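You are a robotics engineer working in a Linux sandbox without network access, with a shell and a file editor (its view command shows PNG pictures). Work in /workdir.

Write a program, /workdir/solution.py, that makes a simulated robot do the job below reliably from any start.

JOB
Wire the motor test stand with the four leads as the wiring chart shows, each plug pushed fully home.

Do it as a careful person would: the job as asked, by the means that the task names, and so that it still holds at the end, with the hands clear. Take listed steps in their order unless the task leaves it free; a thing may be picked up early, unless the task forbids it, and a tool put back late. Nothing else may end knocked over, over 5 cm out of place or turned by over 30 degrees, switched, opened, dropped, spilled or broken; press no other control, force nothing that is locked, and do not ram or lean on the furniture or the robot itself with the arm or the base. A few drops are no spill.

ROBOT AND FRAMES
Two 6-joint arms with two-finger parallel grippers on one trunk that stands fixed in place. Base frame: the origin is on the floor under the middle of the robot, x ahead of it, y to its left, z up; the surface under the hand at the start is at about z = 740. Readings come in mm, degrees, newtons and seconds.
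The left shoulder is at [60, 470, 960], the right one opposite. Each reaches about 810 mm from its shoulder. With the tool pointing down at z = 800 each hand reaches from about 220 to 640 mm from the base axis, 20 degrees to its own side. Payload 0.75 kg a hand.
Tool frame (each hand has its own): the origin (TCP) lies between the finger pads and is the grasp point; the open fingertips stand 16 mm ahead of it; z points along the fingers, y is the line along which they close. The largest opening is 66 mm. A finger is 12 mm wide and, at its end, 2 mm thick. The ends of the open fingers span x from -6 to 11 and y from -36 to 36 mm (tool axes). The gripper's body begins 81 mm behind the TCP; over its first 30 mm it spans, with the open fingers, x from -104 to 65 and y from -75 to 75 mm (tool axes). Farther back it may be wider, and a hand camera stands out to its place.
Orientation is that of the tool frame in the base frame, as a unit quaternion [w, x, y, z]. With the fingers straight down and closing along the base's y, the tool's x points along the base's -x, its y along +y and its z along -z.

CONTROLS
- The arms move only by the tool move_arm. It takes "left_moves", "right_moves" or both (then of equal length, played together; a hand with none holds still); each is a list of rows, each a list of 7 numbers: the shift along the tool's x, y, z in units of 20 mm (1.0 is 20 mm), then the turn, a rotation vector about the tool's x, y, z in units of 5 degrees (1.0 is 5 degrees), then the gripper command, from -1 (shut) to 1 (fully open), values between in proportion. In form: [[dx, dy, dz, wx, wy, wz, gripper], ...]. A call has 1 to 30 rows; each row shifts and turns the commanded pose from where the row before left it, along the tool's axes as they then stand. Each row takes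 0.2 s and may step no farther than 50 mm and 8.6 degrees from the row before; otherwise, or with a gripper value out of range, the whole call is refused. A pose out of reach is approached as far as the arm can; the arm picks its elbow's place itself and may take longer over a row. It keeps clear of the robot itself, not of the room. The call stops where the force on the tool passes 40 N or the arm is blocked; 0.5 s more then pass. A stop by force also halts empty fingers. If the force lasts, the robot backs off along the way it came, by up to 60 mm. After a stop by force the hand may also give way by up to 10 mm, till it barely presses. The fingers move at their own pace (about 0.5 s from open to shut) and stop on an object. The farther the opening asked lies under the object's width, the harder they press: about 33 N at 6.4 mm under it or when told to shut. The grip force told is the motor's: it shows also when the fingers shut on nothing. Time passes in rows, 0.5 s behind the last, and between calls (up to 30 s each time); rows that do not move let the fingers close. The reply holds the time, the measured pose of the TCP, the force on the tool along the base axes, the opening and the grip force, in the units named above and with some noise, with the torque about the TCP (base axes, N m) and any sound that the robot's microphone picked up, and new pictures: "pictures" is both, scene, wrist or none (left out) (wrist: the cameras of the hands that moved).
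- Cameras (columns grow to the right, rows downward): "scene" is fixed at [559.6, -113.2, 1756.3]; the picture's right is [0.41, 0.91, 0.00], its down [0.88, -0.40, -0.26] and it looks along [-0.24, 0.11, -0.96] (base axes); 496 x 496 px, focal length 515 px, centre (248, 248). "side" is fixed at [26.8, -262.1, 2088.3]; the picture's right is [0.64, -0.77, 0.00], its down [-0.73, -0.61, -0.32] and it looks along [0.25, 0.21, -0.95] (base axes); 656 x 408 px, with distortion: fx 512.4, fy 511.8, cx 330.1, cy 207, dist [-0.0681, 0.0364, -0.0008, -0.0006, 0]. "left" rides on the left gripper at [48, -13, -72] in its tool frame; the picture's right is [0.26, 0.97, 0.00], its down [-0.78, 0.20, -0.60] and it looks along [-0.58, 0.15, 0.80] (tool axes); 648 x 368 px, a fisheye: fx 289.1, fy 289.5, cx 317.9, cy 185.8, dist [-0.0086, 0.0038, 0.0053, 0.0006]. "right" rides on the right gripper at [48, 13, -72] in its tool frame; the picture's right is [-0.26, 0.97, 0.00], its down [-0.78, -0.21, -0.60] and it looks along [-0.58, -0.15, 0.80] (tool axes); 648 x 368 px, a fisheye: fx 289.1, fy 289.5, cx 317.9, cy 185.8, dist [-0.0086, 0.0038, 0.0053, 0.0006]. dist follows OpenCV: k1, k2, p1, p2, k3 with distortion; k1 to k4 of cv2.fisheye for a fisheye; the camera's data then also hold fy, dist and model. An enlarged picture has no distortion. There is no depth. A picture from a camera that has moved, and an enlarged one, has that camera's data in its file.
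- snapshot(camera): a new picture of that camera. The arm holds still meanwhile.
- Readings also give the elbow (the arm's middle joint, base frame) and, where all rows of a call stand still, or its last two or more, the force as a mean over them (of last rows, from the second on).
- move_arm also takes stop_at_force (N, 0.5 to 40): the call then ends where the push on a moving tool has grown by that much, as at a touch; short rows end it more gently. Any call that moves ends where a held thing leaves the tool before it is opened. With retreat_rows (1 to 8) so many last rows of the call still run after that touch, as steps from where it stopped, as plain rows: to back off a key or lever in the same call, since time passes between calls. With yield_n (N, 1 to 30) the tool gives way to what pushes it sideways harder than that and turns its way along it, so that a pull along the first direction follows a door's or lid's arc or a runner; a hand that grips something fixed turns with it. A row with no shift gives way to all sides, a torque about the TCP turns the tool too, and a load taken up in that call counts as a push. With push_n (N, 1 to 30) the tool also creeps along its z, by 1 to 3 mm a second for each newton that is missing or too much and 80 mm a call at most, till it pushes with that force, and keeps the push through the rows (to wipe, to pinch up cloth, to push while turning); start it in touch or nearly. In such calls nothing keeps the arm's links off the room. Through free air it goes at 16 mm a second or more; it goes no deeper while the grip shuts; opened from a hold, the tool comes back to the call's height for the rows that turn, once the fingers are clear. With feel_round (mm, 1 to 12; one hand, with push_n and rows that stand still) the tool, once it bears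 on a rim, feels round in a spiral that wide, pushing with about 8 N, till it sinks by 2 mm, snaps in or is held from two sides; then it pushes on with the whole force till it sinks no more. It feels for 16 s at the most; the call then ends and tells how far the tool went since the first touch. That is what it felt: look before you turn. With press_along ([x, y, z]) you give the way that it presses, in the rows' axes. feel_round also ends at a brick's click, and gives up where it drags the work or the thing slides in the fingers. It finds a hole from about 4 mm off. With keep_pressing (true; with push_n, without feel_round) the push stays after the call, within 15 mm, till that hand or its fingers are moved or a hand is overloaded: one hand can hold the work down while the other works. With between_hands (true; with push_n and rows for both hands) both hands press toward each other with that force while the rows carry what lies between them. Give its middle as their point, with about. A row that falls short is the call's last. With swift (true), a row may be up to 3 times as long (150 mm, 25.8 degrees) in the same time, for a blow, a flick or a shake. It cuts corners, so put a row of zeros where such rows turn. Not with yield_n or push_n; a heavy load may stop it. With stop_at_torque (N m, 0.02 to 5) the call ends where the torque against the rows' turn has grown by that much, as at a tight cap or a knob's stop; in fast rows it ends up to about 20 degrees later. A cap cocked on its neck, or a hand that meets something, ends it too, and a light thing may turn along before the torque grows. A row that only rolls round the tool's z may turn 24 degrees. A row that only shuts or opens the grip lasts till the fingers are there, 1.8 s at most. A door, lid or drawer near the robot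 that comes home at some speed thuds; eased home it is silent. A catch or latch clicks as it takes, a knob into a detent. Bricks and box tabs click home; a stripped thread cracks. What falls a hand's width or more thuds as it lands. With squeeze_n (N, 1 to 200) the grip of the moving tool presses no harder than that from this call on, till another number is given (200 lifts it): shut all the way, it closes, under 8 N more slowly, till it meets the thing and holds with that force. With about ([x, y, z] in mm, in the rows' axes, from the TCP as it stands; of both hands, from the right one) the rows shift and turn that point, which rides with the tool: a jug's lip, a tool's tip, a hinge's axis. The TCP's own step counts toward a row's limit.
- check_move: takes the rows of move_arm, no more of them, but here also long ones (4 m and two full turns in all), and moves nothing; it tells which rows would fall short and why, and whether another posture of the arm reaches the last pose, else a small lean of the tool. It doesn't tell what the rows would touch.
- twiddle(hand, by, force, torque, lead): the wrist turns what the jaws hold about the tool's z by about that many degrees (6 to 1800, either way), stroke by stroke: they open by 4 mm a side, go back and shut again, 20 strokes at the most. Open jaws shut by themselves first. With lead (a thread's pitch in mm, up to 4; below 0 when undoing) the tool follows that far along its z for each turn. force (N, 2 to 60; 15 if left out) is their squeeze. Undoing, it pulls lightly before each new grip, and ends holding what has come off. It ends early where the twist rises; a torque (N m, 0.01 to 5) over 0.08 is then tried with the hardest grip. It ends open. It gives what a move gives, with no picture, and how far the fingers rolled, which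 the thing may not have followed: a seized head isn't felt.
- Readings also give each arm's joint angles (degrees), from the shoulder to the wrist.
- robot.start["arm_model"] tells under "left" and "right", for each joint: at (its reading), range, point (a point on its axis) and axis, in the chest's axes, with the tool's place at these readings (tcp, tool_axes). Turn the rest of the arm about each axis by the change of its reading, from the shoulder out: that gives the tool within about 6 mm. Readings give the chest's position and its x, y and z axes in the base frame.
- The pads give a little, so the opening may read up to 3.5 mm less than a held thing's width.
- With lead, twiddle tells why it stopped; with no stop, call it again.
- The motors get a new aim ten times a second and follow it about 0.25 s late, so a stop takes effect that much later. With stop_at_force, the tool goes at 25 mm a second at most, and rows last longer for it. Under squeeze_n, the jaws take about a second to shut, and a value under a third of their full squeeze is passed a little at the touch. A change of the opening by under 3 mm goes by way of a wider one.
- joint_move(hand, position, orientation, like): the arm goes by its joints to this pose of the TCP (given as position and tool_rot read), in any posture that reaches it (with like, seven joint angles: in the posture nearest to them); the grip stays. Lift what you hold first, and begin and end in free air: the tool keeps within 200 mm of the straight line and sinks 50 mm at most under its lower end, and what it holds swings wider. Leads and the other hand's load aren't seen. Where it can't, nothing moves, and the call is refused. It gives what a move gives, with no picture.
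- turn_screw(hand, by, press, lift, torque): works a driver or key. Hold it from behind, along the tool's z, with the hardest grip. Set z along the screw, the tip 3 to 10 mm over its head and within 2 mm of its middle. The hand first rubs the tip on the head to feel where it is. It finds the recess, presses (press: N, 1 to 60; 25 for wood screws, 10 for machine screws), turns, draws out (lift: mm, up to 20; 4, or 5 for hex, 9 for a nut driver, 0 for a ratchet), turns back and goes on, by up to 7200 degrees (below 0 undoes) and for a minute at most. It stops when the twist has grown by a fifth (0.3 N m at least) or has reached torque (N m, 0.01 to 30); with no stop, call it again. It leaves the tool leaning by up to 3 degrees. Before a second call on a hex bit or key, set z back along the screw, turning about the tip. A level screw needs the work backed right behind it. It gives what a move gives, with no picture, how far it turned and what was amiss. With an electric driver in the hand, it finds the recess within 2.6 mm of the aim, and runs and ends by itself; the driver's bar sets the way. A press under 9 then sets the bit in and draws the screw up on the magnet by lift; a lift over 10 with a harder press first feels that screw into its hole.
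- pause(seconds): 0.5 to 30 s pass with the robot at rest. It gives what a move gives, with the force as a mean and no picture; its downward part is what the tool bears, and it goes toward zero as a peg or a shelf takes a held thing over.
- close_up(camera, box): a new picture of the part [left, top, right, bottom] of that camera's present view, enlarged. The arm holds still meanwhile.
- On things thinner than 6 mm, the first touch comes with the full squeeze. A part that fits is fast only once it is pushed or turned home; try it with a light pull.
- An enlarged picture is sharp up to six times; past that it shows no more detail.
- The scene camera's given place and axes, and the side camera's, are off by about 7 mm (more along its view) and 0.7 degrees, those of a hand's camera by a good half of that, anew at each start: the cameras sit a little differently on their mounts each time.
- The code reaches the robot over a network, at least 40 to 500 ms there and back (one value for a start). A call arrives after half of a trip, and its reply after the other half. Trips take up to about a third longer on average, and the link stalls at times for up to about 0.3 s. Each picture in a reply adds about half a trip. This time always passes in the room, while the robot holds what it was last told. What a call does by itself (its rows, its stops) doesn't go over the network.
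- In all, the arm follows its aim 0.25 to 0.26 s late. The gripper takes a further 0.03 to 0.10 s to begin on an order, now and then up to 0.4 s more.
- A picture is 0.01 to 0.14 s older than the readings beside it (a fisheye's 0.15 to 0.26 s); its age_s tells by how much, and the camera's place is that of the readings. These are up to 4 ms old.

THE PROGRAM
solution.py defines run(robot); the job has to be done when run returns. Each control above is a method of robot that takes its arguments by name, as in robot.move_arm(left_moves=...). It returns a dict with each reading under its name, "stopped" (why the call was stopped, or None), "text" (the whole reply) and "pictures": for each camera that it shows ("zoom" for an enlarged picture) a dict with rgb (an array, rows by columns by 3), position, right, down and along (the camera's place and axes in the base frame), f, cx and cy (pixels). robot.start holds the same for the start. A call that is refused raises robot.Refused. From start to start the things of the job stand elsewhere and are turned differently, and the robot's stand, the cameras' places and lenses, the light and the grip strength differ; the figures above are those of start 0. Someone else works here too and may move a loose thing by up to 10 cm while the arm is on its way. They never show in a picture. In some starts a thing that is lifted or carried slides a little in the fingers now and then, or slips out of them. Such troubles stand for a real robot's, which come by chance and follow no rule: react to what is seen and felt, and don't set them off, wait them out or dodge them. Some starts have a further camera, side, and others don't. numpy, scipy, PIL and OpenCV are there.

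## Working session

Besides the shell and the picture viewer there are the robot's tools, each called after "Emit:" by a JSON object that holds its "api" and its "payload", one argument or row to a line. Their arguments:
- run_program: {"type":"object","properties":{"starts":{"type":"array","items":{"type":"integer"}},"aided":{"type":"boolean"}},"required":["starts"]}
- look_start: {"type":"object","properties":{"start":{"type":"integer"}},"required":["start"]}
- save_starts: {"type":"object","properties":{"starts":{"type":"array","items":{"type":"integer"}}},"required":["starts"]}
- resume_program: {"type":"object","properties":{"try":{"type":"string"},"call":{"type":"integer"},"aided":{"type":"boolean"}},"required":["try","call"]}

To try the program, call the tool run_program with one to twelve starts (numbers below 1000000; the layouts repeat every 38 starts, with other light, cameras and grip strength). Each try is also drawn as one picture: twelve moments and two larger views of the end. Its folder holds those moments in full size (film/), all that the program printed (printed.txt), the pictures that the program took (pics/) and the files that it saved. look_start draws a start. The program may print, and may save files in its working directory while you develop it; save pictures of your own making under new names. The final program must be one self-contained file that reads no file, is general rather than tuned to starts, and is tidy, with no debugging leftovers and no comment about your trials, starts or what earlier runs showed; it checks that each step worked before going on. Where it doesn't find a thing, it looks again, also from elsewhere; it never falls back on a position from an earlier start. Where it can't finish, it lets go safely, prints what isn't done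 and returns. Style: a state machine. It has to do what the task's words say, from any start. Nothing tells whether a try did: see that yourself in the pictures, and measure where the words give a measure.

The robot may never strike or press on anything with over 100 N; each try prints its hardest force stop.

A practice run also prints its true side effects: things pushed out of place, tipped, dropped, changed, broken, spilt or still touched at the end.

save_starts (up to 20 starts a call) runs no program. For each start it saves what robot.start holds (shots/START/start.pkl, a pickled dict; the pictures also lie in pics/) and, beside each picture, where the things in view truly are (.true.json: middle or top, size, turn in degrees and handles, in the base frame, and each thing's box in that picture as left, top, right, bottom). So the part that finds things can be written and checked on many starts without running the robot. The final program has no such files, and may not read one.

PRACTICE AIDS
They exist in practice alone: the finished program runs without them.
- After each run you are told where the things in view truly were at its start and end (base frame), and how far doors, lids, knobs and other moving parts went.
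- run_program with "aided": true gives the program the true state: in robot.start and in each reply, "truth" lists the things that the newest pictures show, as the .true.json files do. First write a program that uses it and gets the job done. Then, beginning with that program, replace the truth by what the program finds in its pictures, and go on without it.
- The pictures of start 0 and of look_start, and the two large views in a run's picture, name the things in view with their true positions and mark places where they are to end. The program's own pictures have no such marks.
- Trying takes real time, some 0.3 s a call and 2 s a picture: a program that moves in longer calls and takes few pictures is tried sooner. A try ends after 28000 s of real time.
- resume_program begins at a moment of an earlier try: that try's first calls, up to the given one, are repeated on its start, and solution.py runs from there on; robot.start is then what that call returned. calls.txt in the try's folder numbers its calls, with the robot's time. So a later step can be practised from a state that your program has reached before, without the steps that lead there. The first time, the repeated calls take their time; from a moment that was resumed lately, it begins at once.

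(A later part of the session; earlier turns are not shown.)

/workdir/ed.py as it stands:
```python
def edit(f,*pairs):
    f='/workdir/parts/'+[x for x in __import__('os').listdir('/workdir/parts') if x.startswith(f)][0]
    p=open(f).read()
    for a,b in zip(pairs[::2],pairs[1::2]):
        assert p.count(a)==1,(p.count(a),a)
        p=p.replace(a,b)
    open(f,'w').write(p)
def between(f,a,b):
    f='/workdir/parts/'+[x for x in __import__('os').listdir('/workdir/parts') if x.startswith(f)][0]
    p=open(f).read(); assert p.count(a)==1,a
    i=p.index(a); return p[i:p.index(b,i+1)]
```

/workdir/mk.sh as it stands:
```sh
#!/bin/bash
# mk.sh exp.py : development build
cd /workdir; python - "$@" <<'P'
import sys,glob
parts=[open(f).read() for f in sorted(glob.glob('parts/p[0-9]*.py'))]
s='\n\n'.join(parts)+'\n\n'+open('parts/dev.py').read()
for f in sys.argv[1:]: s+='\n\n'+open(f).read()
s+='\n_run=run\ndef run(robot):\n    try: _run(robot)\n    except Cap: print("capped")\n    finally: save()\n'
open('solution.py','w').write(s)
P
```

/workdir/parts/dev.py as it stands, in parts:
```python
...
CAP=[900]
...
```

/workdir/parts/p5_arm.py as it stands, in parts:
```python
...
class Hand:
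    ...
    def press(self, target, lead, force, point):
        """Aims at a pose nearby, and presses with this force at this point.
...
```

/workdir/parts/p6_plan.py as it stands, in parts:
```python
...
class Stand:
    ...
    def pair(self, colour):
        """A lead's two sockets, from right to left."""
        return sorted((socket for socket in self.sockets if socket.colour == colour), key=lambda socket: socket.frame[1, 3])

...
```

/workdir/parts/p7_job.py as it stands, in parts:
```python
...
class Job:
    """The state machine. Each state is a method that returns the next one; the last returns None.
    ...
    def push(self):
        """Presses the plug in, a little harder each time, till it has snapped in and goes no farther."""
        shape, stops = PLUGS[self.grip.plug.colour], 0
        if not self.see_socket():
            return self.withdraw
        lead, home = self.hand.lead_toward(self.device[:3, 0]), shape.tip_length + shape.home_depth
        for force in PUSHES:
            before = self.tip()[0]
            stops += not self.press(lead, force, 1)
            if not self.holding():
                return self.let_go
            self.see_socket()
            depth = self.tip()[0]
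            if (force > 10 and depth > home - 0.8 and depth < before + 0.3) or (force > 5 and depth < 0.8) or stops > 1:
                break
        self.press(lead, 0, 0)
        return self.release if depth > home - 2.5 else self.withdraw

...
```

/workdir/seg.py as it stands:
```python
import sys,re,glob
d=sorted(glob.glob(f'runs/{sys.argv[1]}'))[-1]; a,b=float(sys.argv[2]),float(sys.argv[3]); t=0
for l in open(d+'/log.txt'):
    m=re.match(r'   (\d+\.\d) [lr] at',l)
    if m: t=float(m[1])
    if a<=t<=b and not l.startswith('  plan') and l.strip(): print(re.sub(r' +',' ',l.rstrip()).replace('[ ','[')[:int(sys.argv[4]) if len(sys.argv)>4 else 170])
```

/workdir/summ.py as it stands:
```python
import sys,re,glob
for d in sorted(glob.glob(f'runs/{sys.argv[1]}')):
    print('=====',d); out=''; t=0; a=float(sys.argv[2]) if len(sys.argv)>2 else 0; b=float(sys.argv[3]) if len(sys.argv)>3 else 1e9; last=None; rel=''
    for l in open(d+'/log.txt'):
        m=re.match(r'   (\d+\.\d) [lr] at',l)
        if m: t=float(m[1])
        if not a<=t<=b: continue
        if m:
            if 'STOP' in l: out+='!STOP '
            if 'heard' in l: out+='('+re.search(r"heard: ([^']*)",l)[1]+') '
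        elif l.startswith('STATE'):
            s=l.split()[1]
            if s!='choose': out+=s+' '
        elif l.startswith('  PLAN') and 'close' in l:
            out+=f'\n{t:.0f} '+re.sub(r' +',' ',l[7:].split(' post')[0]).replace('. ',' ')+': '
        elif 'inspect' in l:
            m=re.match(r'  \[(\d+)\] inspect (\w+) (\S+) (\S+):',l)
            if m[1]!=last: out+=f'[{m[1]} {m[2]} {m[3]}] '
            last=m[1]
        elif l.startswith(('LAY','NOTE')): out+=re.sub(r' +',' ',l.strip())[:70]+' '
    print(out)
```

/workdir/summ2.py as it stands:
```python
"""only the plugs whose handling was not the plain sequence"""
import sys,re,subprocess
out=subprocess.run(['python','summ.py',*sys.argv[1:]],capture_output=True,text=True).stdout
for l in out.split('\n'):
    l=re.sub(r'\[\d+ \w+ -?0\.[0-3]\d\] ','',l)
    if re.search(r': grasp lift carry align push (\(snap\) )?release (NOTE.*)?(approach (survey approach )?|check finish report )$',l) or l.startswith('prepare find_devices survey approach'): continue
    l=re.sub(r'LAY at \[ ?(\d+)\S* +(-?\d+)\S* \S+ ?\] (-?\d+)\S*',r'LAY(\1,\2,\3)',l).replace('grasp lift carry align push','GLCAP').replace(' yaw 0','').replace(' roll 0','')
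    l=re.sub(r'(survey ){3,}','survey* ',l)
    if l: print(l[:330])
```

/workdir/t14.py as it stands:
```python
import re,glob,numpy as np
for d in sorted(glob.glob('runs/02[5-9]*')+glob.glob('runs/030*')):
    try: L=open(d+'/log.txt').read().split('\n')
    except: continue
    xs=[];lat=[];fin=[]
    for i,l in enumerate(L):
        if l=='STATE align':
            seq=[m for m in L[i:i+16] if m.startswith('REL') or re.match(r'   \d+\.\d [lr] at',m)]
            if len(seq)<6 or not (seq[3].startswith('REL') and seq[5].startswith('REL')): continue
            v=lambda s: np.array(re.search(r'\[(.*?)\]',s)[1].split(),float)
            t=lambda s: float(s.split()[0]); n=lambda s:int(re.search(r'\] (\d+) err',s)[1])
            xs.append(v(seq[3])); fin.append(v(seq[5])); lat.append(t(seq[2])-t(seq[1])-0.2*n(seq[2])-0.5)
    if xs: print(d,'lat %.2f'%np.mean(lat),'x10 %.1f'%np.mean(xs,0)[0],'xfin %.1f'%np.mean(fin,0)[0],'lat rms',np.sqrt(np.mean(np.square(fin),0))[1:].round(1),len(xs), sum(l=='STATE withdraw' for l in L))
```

Emit:
{"api": "run_program", "payload": {
  "starts": [49,24,25,28,29,30,31,32]
}}

```text
start 49: the program ran to its end; ended at 978 s after 654 calls; force stops 0; side effects: none; picture: runs/031_start49/film.png
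truly, at the start (base frame, mm): orange lead middle [370.0, -156.0, 746.0]; orange plug middle [357.0, 46.0, 751.0], turned 5.0 degrees; orange plug middle [369.0, -359.0, 750.0], turned 178.0 degrees; grey lead middle [386.0, 86.0, 744.0]; grey plug middle [345.0, 262.0, 748.0], turned 5.0 degrees; grey plug middle [427.0, -89.0, 748.0], turned -176.0 degrees; yellow lead middle [377.0, 15.0, 745.0]; yellow plug middle [426.0, 263.0, 748.0], turned -12.0 degrees; yellow plug middle [327.0, -233.0, 748.0], turned 169.0 degrees; green lead middle [204.0, 35.0, 743.0]; green plug middle [204.0, 348.0, 747.0], turned 0.0 degrees; green plug middle [200.0, -277.0, 747.0], turned 180.0 degrees; wiring chart middle [724.0, 30.0, 873.0], turned -89.0 degrees
truly, at the end (base frame, mm): orange lead middle [362.0, -75.0, 762.0]; orange plug middle [469.0, 5.0, 776.0], turned -90.0 degrees; orange plug middle [469.0, -155.0, 776.0], turned -90.0 degrees; grey lead middle [375.0, 246.0, 759.0]; grey plug middle [468.0, 320.0, 776.0], turned -90.0 degrees; grey plug middle [468.0, 185.0, 776.0], turned -90.0 degrees; yellow lead middle [352.0, -71.0, 756.0]; yellow plug middle [469.0, 65.0, 776.0], turned -90.0 degrees; yellow plug middle [469.0, -215.0, 776.0], turned -90.0 degrees; green lead middle [337.0, -76.0, 755.0]; green plug middle [469.0, 125.0, 776.0], turned -90.0 degrees; green plug middle [468.0, -275.0, 776.0], turned -90.0 degrees
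All eight plugs are home.

start 24: the program ran to its end; ended at 724 s after 581 calls; force stops 0; side effects: none; picture: runs/031_start24/film.png
truly, at the start (base frame, mm): orange lead middle [406.0, -104.0, 745.0]; orange plug middle [424.0, 99.0, 750.0], turned -6.0 degrees; orange plug middle [390.0, -306.0, 750.0], turned 177.0 degrees; grey lead middle [444.0, 77.0, 744.0]; grey plug middle [405.0, 255.0, 748.0], turned 12.0 degrees; grey plug middle [477.0, -103.0, 748.0], turned -169.0 degrees; yellow lead middle [307.0, -134.0, 743.0]; yellow plug middle [325.0, 119.0, 748.0], turned -4.0 degrees; yellow plug middle [287.0, -386.0, 748.0], turned 176.0 degrees; green lead middle [354.0, -60.0, 743.0]; green plug middle [337.0, 251.0, 747.0], turned 4.0 degrees; green plug middle [364.0, -372.0, 747.0], turned -172.0 degrees
truly, at the end (base frame, mm): orange lead middle [412.0, -126.0, 762.0]; orange plug middle [519.0, -45.0, 776.0], turned -90.0 degrees; orange plug middle [519.0, -205.0, 776.0], turned -89.0 degrees; grey lead middle [420.0, 204.0, 763.0]; grey plug middle [518.0, 270.0, 776.0], turned -90.0 degrees; grey plug middle [518.0, 135.0, 776.0], turned -90.0 degrees; yellow lead middle [402.0, -125.0, 756.0]; yellow plug middle [519.0, 15.0, 776.0], turned -90.0 degrees; yellow plug middle [519.0, -265.0, 776.0], turned -90.0 degrees; green lead middle [387.0, -126.0, 754.0]; green plug middle [518.0, 75.0, 776.0], turned -90.0 degrees; green plug middle [518.0, -325.0, 776.0], turned -90.0 degrees
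All eight plugs are home.

start 25: the program ran to its end; ended at 643 s after 574 calls; force stops 0; side effects: none; picture: runs/031_start25/film.png
truly, at the start (base frame, mm): orange lead middle [479.0, -273.0, 745.0]; orange plug middle [464.0, -71.0, 750.0], turned -1.0 degrees; orange plug middle [523.0, -471.0, 750.0], turned -162.0 degrees; grey lead middle [492.0, 209.0, 744.0]; grey plug middle [481.0, 391.0, 748.0], turned 3.0 degrees; grey plug middle [500.0, 26.0, 748.0], turned -177.0 degrees; yellow lead middle [336.0, -38.0, 743.0]; yellow plug middle [362.0, 213.0, 748.0], turned -3.0 degrees; yellow plug middle [310.0, -289.0, 748.0], turned 175.0 degrees; green lead middle [328.0, -7.0, 744.0]; green plug middle [285.0, 303.0, 747.0], turned 9.0 degrees; green plug middle [382.0, -315.0, 747.0], turned -171.0 degrees
truly, at the end (base frame, mm): orange lead middle [412.0, -125.0, 762.0]; orange plug middle [519.0, -45.0, 776.0], turned -90.0 degrees; orange plug middle [519.0, -205.0, 776.0], turned -90.0 degrees; grey lead middle [420.0, 204.0, 762.0]; grey plug middle [518.0, 270.0, 776.0], turned -90.0 degrees; grey plug middle [518.0, 135.0, 776.0], turned -90.0 degrees; yellow lead middle [403.0, -136.0, 757.0]; yellow plug middle [519.0, 15.0, 776.0], turned -90.0 degrees; yellow plug middle [519.0, -265.0, 776.0], turned -90.0 degrees; green lead middle [389.0, -114.0, 755.0]; green plug middle [518.0, 75.0, 776.0], turned -90.0 degrees; green plug middle [519.0, -325.0, 776.0], turned -90.0 degrees
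All eight plugs are home.

start 28: the program ran to its end; ended at 801 s after 723 calls; force stops 0; side effects: none; picture: runs/031_start28/film.png
truly, at the start (base frame, mm): orange lead middle [435.0, -156.0, 745.0]; orange plug middle [425.0, 46.0, 750.0], turned 2.0 degrees; orange plug middle [442.0, -359.0, 750.0], turned -178.0 degrees; grey lead middle [318.0, 161.0, 744.0]; grey plug middle [296.0, 342.0, 748.0], turned 10.0 degrees; grey plug middle [337.0, -20.0, 748.0], turned -173.0 degrees; yellow lead middle [422.0, -195.0, 745.0]; yellow plug middle [456.0, 55.0, 748.0], turned -6.0 degrees; yellow plug middle [409.0, -446.0, 748.0], turned -174.0 degrees; green lead middle [366.0, 62.0, 743.0]; green plug middle [415.0, 371.0, 747.0], turned -9.0 degrees; green plug middle [315.0, -246.0, 747.0], turned 171.0 degrees
truly, at the end (base frame, mm): orange lead middle [362.0, -76.0, 762.0]; orange plug middle [469.0, 5.0, 776.0], turned -90.0 degrees; orange plug middle [469.0, -155.0, 776.0], turned -90.0 degrees; grey lead middle [420.0, 207.0, 778.0]; grey plug middle [468.0, 320.0, 776.0], turned -89.0 degrees; grey plug middle [468.0, 185.0, 776.0], turned -89.0 degrees; yellow lead middle [351.0, -76.0, 756.0]; yellow plug middle [469.0, 65.0, 776.0], turned -90.0 degrees; yellow plug middle [469.0, -215.0, 776.0], turned -90.0 degrees; green lead middle [348.0, -67.0, 753.0]; green plug middle [468.0, 125.0, 776.0], turned -91.0 degrees; green plug middle [468.0, -275.0, 776.0], turned -90.0 degrees
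All eight plugs are home.

start 29: the program ran to its end; ended at 667 s after 562 calls; force stops 0; side effects: none; picture: runs/031_start29/film.png
truly, at the start (base frame, mm): orange lead middle [372.0, -95.0, 745.0]; orange plug middle [382.0, 108.0, 750.0], turned -3.0 degrees; orange plug middle [360.0, -297.0, 750.0], turned 177.0 degrees; grey lead middle [329.0, 141.0, 744.0]; grey plug middle [301.0, 321.0, 748.0], turned 8.0 degrees; grey plug middle [345.0, -40.0, 748.0], turned -175.0 degrees; yellow lead middle [284.0, -94.0, 743.0]; yellow plug middle [312.0, 158.0, 748.0], turned -4.0 degrees; yellow plug middle [253.0, -345.0, 748.0], turned 173.0 degrees; green lead middle [304.0, -81.0, 744.0]; green plug middle [255.0, 227.0, 747.0], turned 9.0 degrees; green plug middle [349.0, -390.0, 747.0], turned -171.0 degrees; wiring chart middle [735.0, -20.0, 873.0], turned -91.0 degrees
truly, at the end (base frame, mm): orange lead middle [362.0, -75.0, 762.0]; orange plug middle [469.0, 5.0, 776.0], turned -90.0 degrees; orange plug middle [469.0, -155.0, 776.0], turned -90.0 degrees; grey lead middle [370.0, 254.0, 763.0]; grey plug middle [468.0, 320.0, 776.0], turned -90.0 degrees; grey plug middle [468.0, 185.0, 776.0], turned -90.0 degrees; yellow lead middle [351.0, -76.0, 757.0]; yellow plug middle [469.0, 65.0, 776.0], turned -90.0 degrees; yellow plug middle [469.0, -215.0, 776.0], turned -90.0 degrees; green lead middle [342.0, -83.0, 755.0]; green plug middle [468.0, 125.0, 776.0], turned -90.0 degrees; green plug middle [469.0, -275.0, 776.0], turned -90.0 degrees
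All eight plugs are home.

start 30: the program ran to its end; ended at 784 s after 591 calls; force stops 1, the hardest at 40 N; side effects: none; picture: runs/031_start30/film.png
truly, at the start (base frame, mm): orange lead middle [413.0, -161.0, 745.0]; orange plug middle [414.0, 42.0, 750.0], turned -1.0 degrees; orange plug middle [408.0, -364.0, 750.0], turned 179.0 degrees; grey lead middle [454.0, 173.0, 744.0]; grey plug middle [413.0, 351.0, 748.0], turned 12.0 degrees; grey plug middle [492.0, -5.0, 748.0], turned -167.0 degrees; yellow lead middle [300.0, -113.0, 743.0]; yellow plug middle [357.0, 133.0, 748.0], turned -14.0 degrees; yellow plug middle [239.0, -359.0, 748.0], turned 167.0 degrees; green lead middle [359.0, -75.0, 743.0]; green plug middle [419.0, 232.0, 747.0], turned -11.0 degrees; green plug middle [295.0, -381.0, 747.0], turned 169.0 degrees
truly, at the end (base frame, mm): orange lead middle [412.0, -125.0, 762.0]; orange plug middle [519.0, -45.0, 776.0], turned -90.0 degrees; orange plug middle [519.0, -205.0, 776.0], turned -90.0 degrees; grey lead middle [422.0, 199.0, 759.0]; grey plug middle [518.0, 270.0, 776.0], turned -90.0 degrees; grey plug middle [519.0, 135.0, 776.0], turned -90.0 degrees; yellow lead middle [402.0, -125.0, 756.0]; yellow plug middle [519.0, 15.0, 776.0], turned -90.0 degrees; yellow plug middle [519.0, -265.0, 776.0], turned -90.0 degrees; green lead middle [387.0, -123.0, 754.0]; green plug middle [518.0, 75.0, 776.0], turned -90.0 degrees; green plug middle [519.0, -325.0, 776.0], turned -90.0 degrees
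All eight plugs are home.

start 31: the program ran to its end; ended at 651 s after 610 calls; force stops 0; side effects: none; picture: runs/031_start31/film.png
truly, at the start (base frame, mm): orange lead middle [394.0, -64.0, 745.0]; orange plug middle [432.0, 135.0, 750.0], turned -11.0 degrees; orange plug middle [353.0, -263.0, 750.0], turned 169.0 degrees; grey lead middle [314.0, 78.0, 745.0]; grey plug middle [323.0, 260.0, 748.0], turned 1.0 degrees; grey plug middle [288.0, -102.0, 752.0], turned 171.0 degrees; yellow lead middle [333.0, -110.0, 743.0]; yellow plug middle [370.0, 140.0, 748.0], turned -9.0 degrees; yellow plug middle [294.0, -360.0, 748.0], turned 173.0 degrees; green lead middle [302.0, -65.0, 744.0]; green plug middle [275.0, 246.0, 747.0], turned 6.0 degrees; green plug middle [336.0, -376.0, 747.0], turned -174.0 degrees; wiring chart middle [730.0, -9.0, 873.0], turned -91.0 degrees
truly, at the end (base frame, mm): orange lead middle [362.0, -75.0, 762.0]; orange plug middle [469.0, 5.0, 776.0], turned -91.0 degrees; orange plug middle [469.0, -155.0, 776.0], turned -89.0 degrees; grey lead middle [370.0, 254.0, 763.0]; grey plug middle [468.0, 320.0, 776.0], turned -90.0 degrees; grey plug middle [469.0, 185.0, 776.0], turned -90.0 degrees; yellow lead middle [352.0, -80.0, 757.0]; yellow plug middle [469.0, 65.0, 776.0], turned -90.0 degrees; yellow plug middle [469.0, -215.0, 776.0], turned -90.0 degrees; green lead middle [341.0, -63.0, 755.0]; green plug middle [468.0, 125.0, 776.0], turned -90.0 degrees; green plug middle [469.0, -275.0, 776.0], turned -90.0 degrees
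All eight plugs are home.

start 32: the program ran to its end; ended at 739 s after 632 calls; force stops 1, the hardest at 40 N; side effects: none; picture: runs/031_start32/film.png
truly, at the start (base frame, mm): orange lead middle [457.0, -98.0, 745.0]; orange plug middle [459.0, 105.0, 750.0], turned -1.0 degrees; orange plug middle [452.0, -301.0, 750.0], turned 179.0 degrees; grey lead middle [379.0, 89.0, 746.0]; grey plug middle [404.0, 269.0, 748.0], turned -6.0 degrees; grey plug middle [355.0, -92.0, 749.0], turned 177.0 degrees; yellow lead middle [357.0, 75.0, 743.0]; yellow plug middle [332.0, 327.0, 748.0], turned 5.0 degrees; yellow plug middle [394.0, -175.0, 748.0], turned -175.0 degrees; green lead middle [257.0, -34.0, 743.0]; green plug middle [231.0, 278.0, 747.0], turned 4.0 degrees; green plug middle [278.0, -345.0, 747.0], turned -176.0 degrees
truly, at the end (base frame, mm): orange lead middle [412.0, -26.0, 763.0]; orange plug middle [519.0, 55.0, 776.0], turned -90.0 degrees; orange plug middle [519.0, -105.0, 776.0], turned -89.0 degrees; grey lead middle [420.0, 304.0, 763.0]; grey plug middle [518.0, 370.0, 776.0], turned -90.0 degrees; grey plug middle [519.0, 235.0, 776.0], turned -90.0 degrees; yellow lead middle [401.0, -24.0, 756.0]; yellow plug middle [519.0, 115.0, 776.0], turned -90.0 degrees; yellow plug middle [519.0, -165.0, 776.0], turned -89.0 degrees; green lead middle [387.0, -23.0, 755.0]; green plug middle [518.0, 175.0, 776.0], turned -90.0 degrees; green plug middle [519.0, -225.0, 776.0], turned -90.0 degrees
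All eight plugs are home.
```

```bash
cd /workdir && python summ2.py '031*'; sed -i 's/02\[5-9\]\*/031*/' t14.py; python t14.py | tail -8; grep -h STOP runs/031*/log.txt | cut -c1-200
```

```text
===== runs/031_start24
109 grey [482 -94 745.] -> servo t0f0 right SHIFT st -17 op 35 dep 7.5 tilt 0 hind 0.0 cost 7.0: grasp lift lay_down LAY(290,-82,-78) approach 
===== runs/031_start25
===== runs/031_start28
229 orange [432 38 749.] -> servo t0f0 right direct st -22 op 29 dep 6.8 tilt 20 hind 1.1 cost 2.3: GLCAP withdraw align push withdraw align push (snap) release approach 
391 yellow [ 401 -420 745.] -> motor t0f0 right direct st -17 op 30 dep 4.3 tilt 20 hind 0.0 cost 0.0: GLCAP (snap) release survey approach 
638 green [401 254 746.] -> servo t0f0 left direct st -17 op 37 dep 3.3 tilt 20 hind 0.0 cost 0.0: GLCAP (snap) release check [182 grey 0.64] [183 grey 0.64] [184 grey 0.61] approach 
732 grey [469 178 773.] -> servo t1f0 left direct st -17.0 op 35 dep 4.0.0 tilt 27.0 hind 0.0 cost 1.6: grasp push release check finish report 
===== runs/031_start29
171 grey [336 32 715.] -> servo t0f0 left direct st -17 op 35 dep 4.8 tilt 20 hind 0.0 cost 0.0: grasp let_go approach 
===== runs/031_start30
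329 grey [491 -5 744.] -> servo t0f0 left direct st -17 op 35 dep 1.4 roll 7 tilt 34 hind 0.0 cost 1.9: grasp lift lay_down let_go approach 
498 yellow [356 124 746.] -> servo t0f0 left direct st -17 op 30 dep 3.7 tilt 27 hind 0.0 cost 0.7: grasp lift lay_down LAY(315,110,77) approach 
533 yellow [312 88 746.] -> servo t1f1 left direct st -22 op 30 dep 3.7 tilt 27 hind 0.0 cost 0.9: GLCAP (snap) !STOP release approach 
===== runs/031_start31
243 orange [ 360 -255 748.] -> motor t0f0 right direct st -17 op 35 dep 6.8 tilt 20 hind 0.0 cost 0.0: GLCAP withdraw align push (snap) release approach 
===== runs/031_start32
276 orange [463 93 749.] -> servo t0f0 left direct st -17 op 35 dep 4.9 roll -7 tilt 15 hind 0.0 cost 1.7: GLCAP withdraw align push (snap) !STOP release approach 
492 yellow [ 407 -220 747.] -> motor t0f0 right direct st -17 op 30 dep 4.3 tilt 20 hind 0.0 cost 0.0: GLCAP (snap) release survey approach 
===== runs/031_start49
579 yellow [ 329 -258 746.] -> motor t0f0 right direct st -17 op 30 dep 2.3 roll -7 tilt 20 hind 0.0 cost 1.1: GLCAP (snap) release survey approach 
695 green [ 198 -270 744.] -> motor t0f0 right RAKE-13 st -48 op 8 dep -1.0.0 tilt -36 yaw 91.44020411468195 hind 0.0 cost 8.3: rake approach 
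721 green [ 274 -263 744.] -> motor t1f0 right direct st -17 op 37 dep 3.3 tilt 20 hind 0.0 cost 0.0: GLCAP (snap) release survey approach 
838 green [208 231 746.] -> servo t0f0 left RAKE17 st -48 op 8 dep -1.0.0 tilt -28 yaw -96.61161764728728 hind 0.0 cost 5.8: rake approach 
runs/031_start24 lat 0.23 x10 -9.8 xfin -3.2 lat rms [1.1 0.5] 8 0
runs/031_start25 lat 0.14 x10 -10.8 xfin -3.0 lat rms [1.  0.4] 8 0
runs/031_start28 lat 0.13 x10 -10.6 xfin -3.3 lat rms [1.  0.5] 10 2
runs/031_start29 lat 0.19 x10 -10.6 xfin -3.0 lat rms [0.8 0.5] 8 0
runs/031_start30 lat 0.29 x10 -9.1 xfin -3.3 lat rms [0.7 0.4] 8 0
runs/031_start31 lat 0.13 x10 -10.4 xfin -3.1 lat rms [1.4 0.6] 9 1
runs/031_start32 lat 0.17 x10 -10.2 xfin -3.0 lat rms [1.4 0.5] 9 1
runs/031_start49 lat 0.44 x10 -10.6 xfin -3.0 lat rms [0.7 0.5] 8 0
   589.0 l at [501.7  12.9 786. ] 4 err [-0.4  0.1 -0.1] F [-6.8  8.1 -0.1] w 14.8 g 32.6 STOP stopped in row 4 (left hand): the force on the tool passed its limit at 40 N (the readings 
   349.0 l at [513.5  51.9 783.5] 4 err [ 0.4 -0.1 -0.2] F [-5.6  7.4  1.3] w 19.9 g 29.7 STOP stopped in row 4 (left hand): the force on the tool passed its limit at 40 N (the readings 
```

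View /workdir/runs/031_start28/film.png

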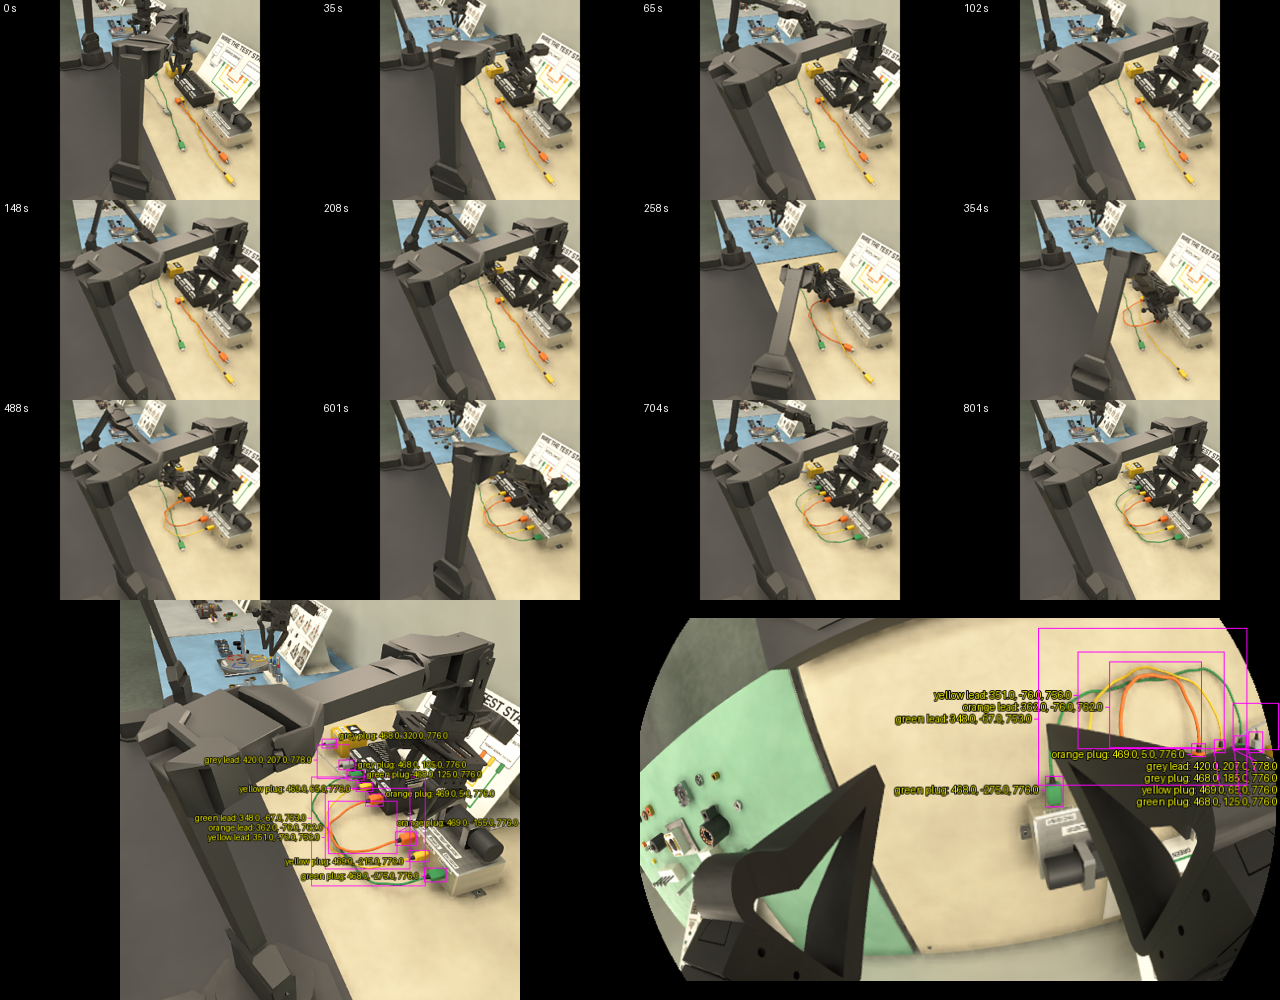

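```bash
cd /workdir && python seg.py 031_start30 560 592 140 | grep -v both: | cut -d'h' -f1-3; python seg.py 031_start32 322 352 140 | grep -v both: | cut -d'h' -f1-3; grep -n '^ *1[0-9][0-9] ' runs/030_start49/calls.txt | head -30
```

```text
 560.8 l at [463.3 13.2 784.1] 2 err [-2.5 -0.4 -0.8] F [-9.2 12. 3.8] w 14.8 g 33.3
 561.8 l at [481. 13.2 785. ] 1 err [1.3 -0.4 0.1] F [-10.3 13.3 2.6] w 14.8 g 33.2
REL [-8.44 -0.03 0.87] [0.27 -2.57 -0.44] held [-21.7 0.11 21.46] [0.07 -2.26 0.23]
 565.1 l at [485.9 12.7 785.8] 4 err [-1.5 -0.4 0.5] F [-11.3 14.9 2.3] w 14.8 g 33.1
STATE push
REL [-4.06 -0.4 0.28] [0.2 -0.36 -0. ] held [-21.72 0.13 21.53] [0.08 -2.27 0.25]
PRESS 0
 568.5 l at [487.2 12.9 784.6] 4 err [0.1 -0.2 -0.9] F [-9.7 11.5 2.7] w 14.8 g 33.4
REL [-3.18 -0.3 -1.13] [-0.12 0.41 -0.12] held [-21.73 0.12 21.52] [0.1 -2.28 0.25]
PRESS 0
 571.9 l at [488.1 12.5 784.8] 4 err [-0.3 -0.7 -0.7] F [-11.8 14.7 3. ] w 14.8 g 32.9
REL [-2.06 -0.63 -1.07] [-0.02 0.39 0.18] held [-21.71 0.12 21.53] [0.14 -2.26 0.25]
PRESS 3
 575.2 l at [492. 13. 786.1] 4 err [2.8 -0.3 0.6] F [-8.4 6.7 3.4] w 14.8 g 33.3
REL [1.9 -0.09 0.31] [-0.1 0.02 0.2 ] held [-21.76 0.08 21.47] [0.09 -2.41 0.15]
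PRESS 6
 578.6 l at [495.7 13. 785.9] 4 err [2.6 -0.2 0.4] F [-9.8 2.9 3.3] w 14.8 g 33.0
REL [5.5 -0.09 0.33] [0.06 -0.04 -0.08] held [-21.72 0.07 21.43] [-0.01 -2.37 0.17]
PRESS 9
 582.0 l at [497.9 12.9 786. ] 4 err [1. -0.2 0. ] F [-24.3 17.8 4.3] w 14.8 g 32.9
REL [7.48 -0.36 0.35] [0.31 -0.02 0.08] held [-21.66 0.07 21.38] [-0.08 -2.33 0.17]
PRESS 11
 585.3 l at [501.8 13.1 785.9] 4 err [2.4 0.2 -0. ] F [-26.6 17.4 3.9] w 14.8 g 32.9 ['heard: snap']
REL [10.99 -0.54 0.35] [0.37 -0.18 -0.46] held [-21.62 0.07 21.37] [-0.03 -2.28 0.2 ]
PRESS 13
 589.0 l at [501.7 12.9 786. ] 4 err [-0.4 0.1 -0.1] F [-6.8 8.1 -0.1] w 14.8 g 32.6 STOP stopped in row 4 (left hand): the force on t
REL [11.12 -0.33 0.28] [0.66 0.11 -0.13] held [-21.62 0.14 21.39] [-0.06 -2.3 0.38]
PRESS 0
 324.6 l at [480.4 56.3 783.1] 1 err [2.8 3.4 0.1] F [-9.8 10.3 2.2] w 19.9 g 29.7
 325.4 l at [490.2 51.1 782.1] 1 err [-1.4 -1.7 -1. ] F [-12.2 13.7 2.7] w 19.9 g 28.8
REL [-11.33 -1.77 -1.09] [-0.13 0.06 -0.41] held [-18.8 0.02 13.52] [0.86 -0.28 0.21]
 328.3 l at [499.4 53.1 783.5] 4 err [0.4 0.8 0.1] F [-11.9 13. 1.8] w 19.9 g 29.0
STATE push
REL [-2.17 0.5 0.2 ] [-0.39 -0.24 0.04] held [-18.78 0.01 13.46] [0.8 -0.29 0.2 ]
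PRESS 0
 331.3 l at [500.4 52.4 782.6] 4 err [-0.3 0. -0.8] F [-11.3 12.5 1.9] w 19.9 g 28.8
REL [-1.4 0.09 -0.93] [-0.02 0.12 0.15] held [-18.78 0.03 13.46] [0.77 -0.29 0.22]
PRESS 0
 334.2 l at [500.7 52.3 783. ] 4 err [-0.9 -0.1 -0.4] F [-12.6 13. 1.5] w 19.9 g 28.6
REL [-0.99 0.02 -0.68] [-0.11 0.08 0.15] held [-18.78 0.02 13.47] [0.71 -0.29 0.21]
PRESS 3
 337.2 l at [503.5 52.4 783.8] 4 err [1.5 -0. 0.4] F [-15.1 12.6 1.5] w 19.9 g 29.2
REL [1.57 0.08 0.21] [0.09 -0.01 0.01] held [-18.79 0.01 13.45] [0.74 -0.32 0.22]
PRESS 6
 340.1 l at [506.8 52.3 783.7] 4 err [2.7 -0.1 0.2] F [-19.7 13.7 1.1] w 19.9 g 28.8
REL [5.12 0.07 0.18] [-0.01 -0.29 -0.16] held [-18.77 0.01 13.45] [0.67 -0.28 0.21]
PRESS 9
 343.1 l at [509.1 52.1 783.5] 4 err [1.2 -0.2 -0.1] F [-26.6 16.8 4.4] w 19.9 g 29.3
REL [7.34 0.07 0.16] [0.36 -0.37 -0.19] held [-18.77 0.03 13.44] [0.7 -0.32 0.23]
PRESS 11
 346.0 l at [513.1 52. 783.3] 4 err [2.8 -0. -0.3] F [-20.2 9. 1.8] w 19.9 g 28.8 ['heard: snap']
REL [11.2 0.13 0.23] [0.25 -0.66 -0.52] held [-18.76 0.01 13.44] [0.65 -0.31 0.22]
PRESS 13
 349.0 l at [513.5 51.9 783.5] 4 err [0.4 -0.1 -0.2] F [-5.6 7.4 1.3] w 19.9 g 29.7 STOP stopped in row 4 (left hand): the force on t
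REL [11.32 0.18 0.15] [0.52 -0.35 -0.47] held [-18.76 0.05 13.46] [0.6 -0.31 0.28]
PRESS 0
 352.0 l at [513.6 51.9 783.5] 4 err [0.2 -0. -0. ] F [-4.1 5.7 0.4] w 19.9 g 28.3
STATE release
100:100 158.8 s close_up
101:101 160.5 s move_arm
102:102 162.4 s move_arm
103:103 164.7 s move_arm
104:104 165.1 s close_up
105:105 170.5 s move_arm
106:106 172.2 s move_arm
107:107 172.6 s close_up
108:108 174.2 s move_arm
109:109 175.5 s move_arm
110:110 177.7 s move_arm
111:111 178.1 s close_up
112:112 179.7 s move_arm
113:113 181.4 s move_arm
114:114 187.7 s move_arm
115:115 189.8 s move_arm
116:116 190.9 s move_arm
117:117 197.8 s move_arm
118:118 202.6 s move_arm
119:119 203.0 s close_up
120:120 208.6 s move_arm
121:121 210.6 s move_arm
122:122 211.0 s close_up
123:123 212.6 s move_arm
124:124 213.9 s move_arm
125:125 216.0 s move_arm
126:126 216.4 s close_up
127:127 218.3 s move_arm
128:128 219.6 s move_arm
129:129 221.4 s move_arm
```

```bash
cd /workdir && sed -n 90,99p runs/030_start49/calls.txt && python - <<'P'
from ed import *
edit('p7','''            stops += not self.press(lead, force, 1)
''','''            stops += not self.press(lead, min(force, 10) if before > home - 0.8 else force, 1)
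''')
P
cat > e9.py <<'P'
CAP[0]=700
_post=Job.postponement
Job.postponement=lambda s,g: _post(s,g)-50*(g.plug.colour=='grey')
_ch=Job.choose
def choose(s):
    if all(k.home for k in s.stand.pair('grey')): raise Cap
    return _ch(s)
Job.choose=choose
P
./mk.sh e9.py && python -c "import solution"
```

```text
90 142.2 s close_up
91 144.2 s move_arm
92 146.4 s move_arm
93 148.5 s move_arm
94 150.2 s move_arm
95 150.6 s close_up
96 153.3 s move_arm
97 153.7 s close_up
98 156.6 s move_arm
99 158.4 s move_arm
```

Emit:
{"api": "resume_program", "payload": {
  "try": "030_start49",
  "call": 97
}}

```text
start 49: the program crashed; ended at 154 s after 0 calls; force stops 0; side effects: none; picture: runs/032_start49/film.png
truly, at the start (base frame, mm): orange lead middle [370.0, -156.0, 746.0]; orange plug middle [357.0, 46.0, 751.0], turned 5.0 degrees; orange plug middle [369.0, -359.0, 750.0], turned 178.0 degrees; grey lead middle [386.0, 86.0, 744.0]; grey plug middle [345.0, 262.0, 748.0], turned 5.0 degrees; grey plug middle [427.0, -89.0, 748.0], turned -176.0 degrees; yellow lead middle [377.0, 15.0, 745.0]; yellow plug middle [426.0, 263.0, 748.0], turned -12.0 degrees; yellow plug middle [327.0, -233.0, 748.0], turned 169.0 degrees; green lead middle [204.0, 35.0, 743.0]; green plug middle [204.0, 348.0, 747.0], turned 0.0 degrees; green plug middle [200.0, -277.0, 747.0], turned 180.0 degrees; wiring chart middle [724.0, 30.0, 873.0], turned -89.0 degrees
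truly, at the end (base frame, mm): orange lead middle [370.0, -156.0, 746.0]; orange plug middle [357.0, 46.0, 751.0], turned 5.0 degrees; orange plug middle [369.0, -359.0, 750.0], turned 178.0 degrees; grey lead middle [396.0, 168.0, 750.0]; grey plug middle [337.0, 271.0, 750.0], turned 163.0 degrees; grey plug middle [468.0, 185.0, 776.0], turned -90.0 degrees; yellow lead middle [376.0, 15.0, 745.0]; yellow plug middle [426.0, 263.0, 748.0], turned -13.0 degrees; yellow plug middle [327.0, -233.0, 748.0], turned 169.0 degrees; green lead middle [204.0, 35.0, 743.0]; green plug middle [204.0, 348.0, 747.0], turned 0.0 degrees; green plug middle [200.0, -277.0, 747.0], turned 180.0 degrees; wiring chart middle [724.0, 30.0, 873.0], turned -89.0 degrees
Traceback (most recent call last):
  File "solution.py", line 1598, in run
    try: _run(robot)
         ~~~~^^^^^^^
  File "solution.py", line 1548, in run
    Job(robot).run()
    ~~~^^^^^^^
  File "solution.py", line 1131, in __init__
    self.robot, self.hands = robot, [Hand(robot, side) for side in ("left", "right")]
                                     ~~~~^^^^^^^^^^^^^
  File "solution.py", line 697, in __init__
    self.chain, self.lens = Chain(robot.start, side), robot.start["pictures"][side]
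                                                      ~~~~~~~~~~~~~~~~~~~~~~~^^^^^^
KeyError: 'left'
```

```bash
cd /workdir && cat >> e9.py <<'P'
_r0=run
def run(robot):
    robot.pause(seconds=1)
    a=robot.snapshot(camera='left'); b=robot.snapshot(camera='right')
    robot.start={**robot.start,**robot.pause(seconds=1),'pictures':{**a['pictures'],**b['pictures']}}
    _r0(robot)
P
./mk.sh e9.py && python -c "import solution"
```

```text
(no output)
```

Emit:
{"api": "resume_program", "payload": {
  "try": "030_start49",
  "call": 97
}}

```text
start 49: the program ran to its end; ended at 702 s after 305 calls; force stops 0; side effects: none; picture: runs/033_start49/film.png
truly, at the start (base frame, mm): orange lead middle [370.0, -156.0, 746.0]; orange plug middle [357.0, 46.0, 751.0], turned 5.0 degrees; orange plug middle [369.0, -359.0, 750.0], turned 178.0 degrees; grey lead middle [386.0, 86.0, 744.0]; grey plug middle [345.0, 262.0, 748.0], turned 5.0 degrees; grey plug middle [427.0, -89.0, 748.0], turned -176.0 degrees; yellow lead middle [377.0, 15.0, 745.0]; yellow plug middle [426.0, 263.0, 748.0], turned -12.0 degrees; yellow plug middle [327.0, -233.0, 748.0], turned 169.0 degrees; green lead middle [204.0, 35.0, 743.0]; green plug middle [204.0, 348.0, 747.0], turned 0.0 degrees; green plug middle [200.0, -277.0, 747.0], turned 180.0 degrees; wiring chart middle [724.0, 30.0, 873.0], turned -89.0 degrees
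truly, at the end (base frame, mm): orange lead middle [333.0, -58.0, 753.0]; orange plug middle [343.0, 121.0, 750.0], turned -29.0 degrees; orange plug middle [469.0, -155.0, 776.0], turned -89.0 degrees; grey lead middle [396.0, 168.0, 750.0]; grey plug middle [337.0, 271.0, 750.0], turned 163.0 degrees; grey plug middle [468.0, 185.0, 776.0], turned -90.0 degrees; yellow lead middle [376.0, 15.0, 745.0]; yellow plug middle [426.0, 263.0, 748.0], turned -13.0 degrees; yellow plug middle [327.0, -233.0, 748.0], turned 169.0 degrees; green lead middle [204.0, 35.0, 743.0]; green plug middle [204.0, 348.0, 747.0], turned 0.0 degrees; green plug middle [200.0, -277.0, 747.0], turned 180.0 degrees; wiring chart middle [724.0, 30.0, 873.0], turned -89.0 degrees
capped
```

```bash
cd /workdir && python seg.py 033_start49 0 500 150 | grep -v both: | grep -v ' [lr] at ' | grep -v 'PRESS\|REL' | head -70
```

```text
STATE prepare
 [1] fingers: share 0.97 n 117 cost 1.3 [306.3 371.2 1070. ] hd 179.4 [-178.2 -0.1]
 [3] fingers: share 0.98 n 119 cost 2.1 [303.8 -369.9 1070.4] hd -179.9 [-178.6 -0. ]
STATE find_devices
 [4] jog box: share 0.94 n 173 cost 2.0 [473.5 301.9 778.7] hd -2.4 [-2.1 1.3]
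 [4] jog box: share 0.75 n 165 cost 3.6 [473. 308.7 779.7] hd -3.7 [-4.1 1.8]
 [5] servo drive: share 0.92 n 483 cost 4.7 [466.3 82.9 772.8] hd -2.9 [-1.4 2.4]
 [5] servo drive: share 0.92 n 483 cost 2.3 [466.3 82.8 772.8] hd -2.9 [-1.4 2.4]
 [7] motor block: share 0.96 n 347 cost 0.7 [492.2 -208.5 779.8] hd -0.7 [0.2 -1.6]
 [8] servo drive: share 0.86 n 379 cost 1.3 [483.8 106.7 783.5] hd -0.1 [0.5 -2.4]
 [9] motor block: share 0.94 n 433 cost 0.3 [489.3 -209.1 780.8] hd -0.0 [0.1 -1.5]
 [10] motor block: share 0.94 n 416 cost 0.3 [489.3 -215.9 783. ] hd -0.9 [-0.8 -1.6]
 [11] motor block: share 0.88 n 413 cost 0.4 [489.4 -203.9 780.2] hd 0.6 [0.9 -1.9]
 [12] jog box: share 0.90 n 276 cost 0.7 [474.9 312.2 774.5] hd -1.7 [-1.7 1.7]
 [13] jog box: share 0.90 n 261 cost 1.0 [464.6 318. 765.2] hd -1.7 [-0.8 3.8]
 [14] jog box: share 0.94 n 266 cost 0.3 [486.9 312.5 786.8] hd -1.0 [-1.1 -1.1]
 [15] servo drive: share 0.82 n 429 cost 0.5 [471.7 90.4 771.8] hd -2.3 [-0.9 1.7]
 [16] servo drive: share 0.84 n 438 cost 0.3 [474.4 90.1 777.7] hd -1.0 [-0.3 0.4]
calibrated [1.07 0.05 0.28 -2.9 0.25 3.24 -0.37 -0.17 0.21 1.35 1.52 -0.21 478.11 321.01 -0.49 477.63 95.44 -0.59 476.75 -214.96 -0.88] rms 0.52536069
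STATE survey
PLUGS
 yellow [423.09 257.91 746.55] 75 0.98
 orange [367.46 -353.07 750.84] -93 0.98
 yellow [325.09 -225.22 747.56] -102 0.98
 orange [356.48 41.02 748.59] 94 0.96
 green [198.99 -269.29 738.15] -93 0.98
 green [203.36 344.07 745.84] 89 0.96
 grey [339.02 262.31 737.46] 93 0.80
STATE choose
 PLAN grey [339. 262. 737.] -> jog b t0f0 left direct st -17 op 35 dep 4.8 roll 0 tilt 20 yaw 0 hind 0.0 cost 0.0 post -46.9
STATE approach
 [25] grey 0.77 on side: share 0.89 n 174 cost 0.0 [335. 282. 748.6] hd 96.7 [89.9 0.4]
STATE choose
 PLAN grey [337. 265. 749.] -> jog b t0f0 left SHIFT st -42 op 17 dep 3.7 roll -42 tilt 0 yaw 0 hind 0.0 cost 13.0 post -48.1 close
STATE grasp
STATE let_go
STATE approach
 [26] grey 0.81 on side: share 0.82 n 167 cost 0.0 [335. 282. 747.8] hd 96.6 [89.9 0.5]
STATE choose
 PLAN grey [337. 265. 748.] -> jog b t1f1 left SHIFT st -42 op 17 dep 3.7 roll -42 tilt 0 yaw 0 hind 0.0 cost 13.4 post -47.3 close
STATE grasp
STATE let_go
STATE approach
 [27] grey 0.83 on side: share 0.81 n 167 cost 0.0 [335.1 282. 747.6] hd 96.6 [89.9 0.5]
STATE choose
 PLAN grey [337. 265. 748.] -> jog b t2f2 left SHIFT st -42 op 17 dep 3.7 roll -42 tilt 0 yaw 0 hind 0.0 cost 14.6 post -46.5 close
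STATE grasp
STATE let_go
STATE approach
 [28] grey 0.81 on side: share 0.81 n 167 cost 0.0 [335.2 282. 747.8] hd 96.6 [89.8 0.5]
STATE choose
 PLAN grey [337. 265. 748.] -> jog b t3f3 left SHIFT st -42 op 17 dep 3.7 roll -42 tilt 0 yaw 0 hind 0.0 cost 16.6 post -45.7 close
STATE grasp
STATE let_go
STATE approach
 [29] grey 0.81 on side: share 0.81 n 166 cost 0.0 [335.2 282.2 748.1] hd 96.6 [89.8 0.4]
STATE choose
 PLAN grey [337. 265. 748.] -> jog b t4f4 left SHIFT st -42 op 17 dep 3.7 roll -42 tilt 0 yaw 0 hind 0.0 cost 19.4 post -44.9 close
STATE grasp
STATE let_go
STATE approach
 [30] grey 0.85 on side: share 0.79 n 161 cost 0.0 [335. 281.9 748. ] hd 96.6 [89.8 0.7]
STATE choose
 PLAN grey [337. 265. 748.] -> jog b t5f5 left SHIFT st -42 op 17 dep 3.7 roll -42 tilt 0 yaw 0 hind 0.0 cost 23.0 post -44.1 close
STATE grasp
STATE let_go
STATE approach
 [31] grey 0.82 on side: share 0.85 n 176 cost 0.0 [335.2 281.7 748. ] hd 96.5 [89.8 1.5]
STATE choose
 PLAN grey [337. 265. 749.] -> jog b t6f6 left SHIFT st -42 op 17 dep 3.7 roll -42 tilt 0 yaw 0 hind 0.0 cost 27.4 post -43.3 close
```

```bash
cd /workdir && python seg.py 033_start49 0 500 260 | grep -A14 -m1 'SHIFT st -42'; python summ.py '033*' | cut -c1-250
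```

```text
 PLAN grey [337. 265. 749.] -> jog b t0f0 left SHIFT st -42 op 17 dep 3.7 roll -42 tilt 0 yaw 0 hind 0.0 cost 13.0 post -48.1 close
STATE grasp
 292.1 l at [264.8 232.2 857.5] 33 err [16.1 2.6 6.7] F [3.6 -8.2 -4.1] w 16.8 g 0.1
 293.7 l at [250.4 227.3 851.8] 33 err [1.8 -2.2 0.9] F [2.3 -6.5 -4.6] w 16.8 g 0.1
 295.0 l at [266.1 230. 831.8] 4 err [-35.7 -5.8 40.4] F [-1.3 1. 3.4] w 16.8 g 0.3 ["left hand out of reach, approached as far as the arm can: row 2 (row 2: the arm would meet the robot's body; short by 12.0 mm and 0.0 degrees)"]
STATE let_go
 296.1 l at [266.4 229.9 831.7] 1 err [-35.4 -5.9 40.3] F [-2.4 -0.7 4.7] w 16.8 g 0.0
 297.8 l at [247.3 229. 885.3] 4 err [0.9 1.2 -4.7] F [1.4 1.6 -6.6] w 16.8 g 0.0
STATE approach
 298.9 l at [246.3 229. 886. ] restated err [-0. 1.2 -4. ] F [2.8 -3. -5.3] w 16.8 g 0.0
 305.9 l at [339.8 252.9 933.1] 33 err [-15.8 1.6 -12.6] F [-6.6 5.1 -1.5] w 66.0 g 0.1
 307.4 l at [351. 252.4 942.6] 33 err [-4.6 1.1 -3.2] F [-8.4 4.8 -2.2] w 66.0 g 0.0
 [26] grey 0.81 on side: share 0.82 n 167 cost 0.0 [335. 282. 747.8] hd 96.6 [89.9 0.5]
STATE choose
 PLAN grey [337. 265. 748.] -> jog b t1f1 left SHIFT st -42 op 17 dep 3.7 roll -42 tilt 0 yaw 0 hind 0.0 cost 13.4 post -47.3 close
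===== runs/033_start49
prepare find_devices survey approach 
283 grey [337 265 749.] -> jog b t0f0 left SHIFT st -42 op 17 dep 3.7 roll -42 tilt 0 yaw 0 hind 0.0 cost 13.0: grasp let_go approach 
307 grey [337 265 748.] -> jog b t1f1 left SHIFT st -42 op 17 dep 3.7 roll -42 tilt 0 yaw 0 hind 0.0 cost 13.4: grasp let_go approach 
332 grey [337 265 748.] -> jog b t2f2 left SHIFT st -42 op 17 dep 3.7 roll -42 tilt 0 yaw 0 hind 0.0 cost 14.6: grasp let_go approach 
356 grey [337 265 748.] -> jog b t3f3 left SHIFT st -42 op 17 dep 3.7 roll -42 tilt 0 yaw 0 hind 0.0 cost 16.6: grasp let_go approach 
381 grey [337 265 748.] -> jog b t4f4 left SHIFT st -42 op 17 dep 3.7 roll -42 tilt 0 yaw 0 hind 0.0 cost 19.4: grasp let_go approach 
405 grey [337 265 748.] -> jog b t5f5 left SHIFT st -42 op 17 dep 3.7 roll -42 tilt 0 yaw 0 hind 0.0 cost 23.0: grasp let_go approach 
429 grey [337 265 749.] -> jog b t6f6 left SHIFT st -42 op 17 dep 3.7 roll -42 tilt 0 yaw 0 hind 0.0 cost 27.4: grasp let_go approach 
454 grey [337 265 748.] -> jog b t7f7 left SHIFT st -42 op 17 dep 3.7 roll -42 tilt 0 yaw 0 hind 0.0 cost 32.6: grasp let_go approach 
478 grey [337 265 748.] -> jog b t8f8 left SHIFT st -42 op 17 dep 3.7 roll -42 tilt 0 yaw 0 hind 0.0 cost 38.6: grasp let_go approach 
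502 grey [337 265 749.] -> jog b t9f9 left SHIFT st -42 op 17 dep 3.7 roll -42 tilt 0 yaw 0 hind 0.0 cost 45.4: grasp let_go approach approach 
533 orange [ 367 -353 749.] -> motor t0f0 right direct st -17 op 35 dep 6.8 roll 0 tilt 20 yaw 0 hind 0.0 cost 0.0: grasp lift carry align push (snap) release [51 orange 0.17] approach survey approach 
654 grey [463 185 772.] -> servo t0f0 left direct st -17.0 op 35 dep 4.0 roll 0.0 tilt 20 yaw 0.0 hind 0.0 cost 0.4: grasp push release 
```

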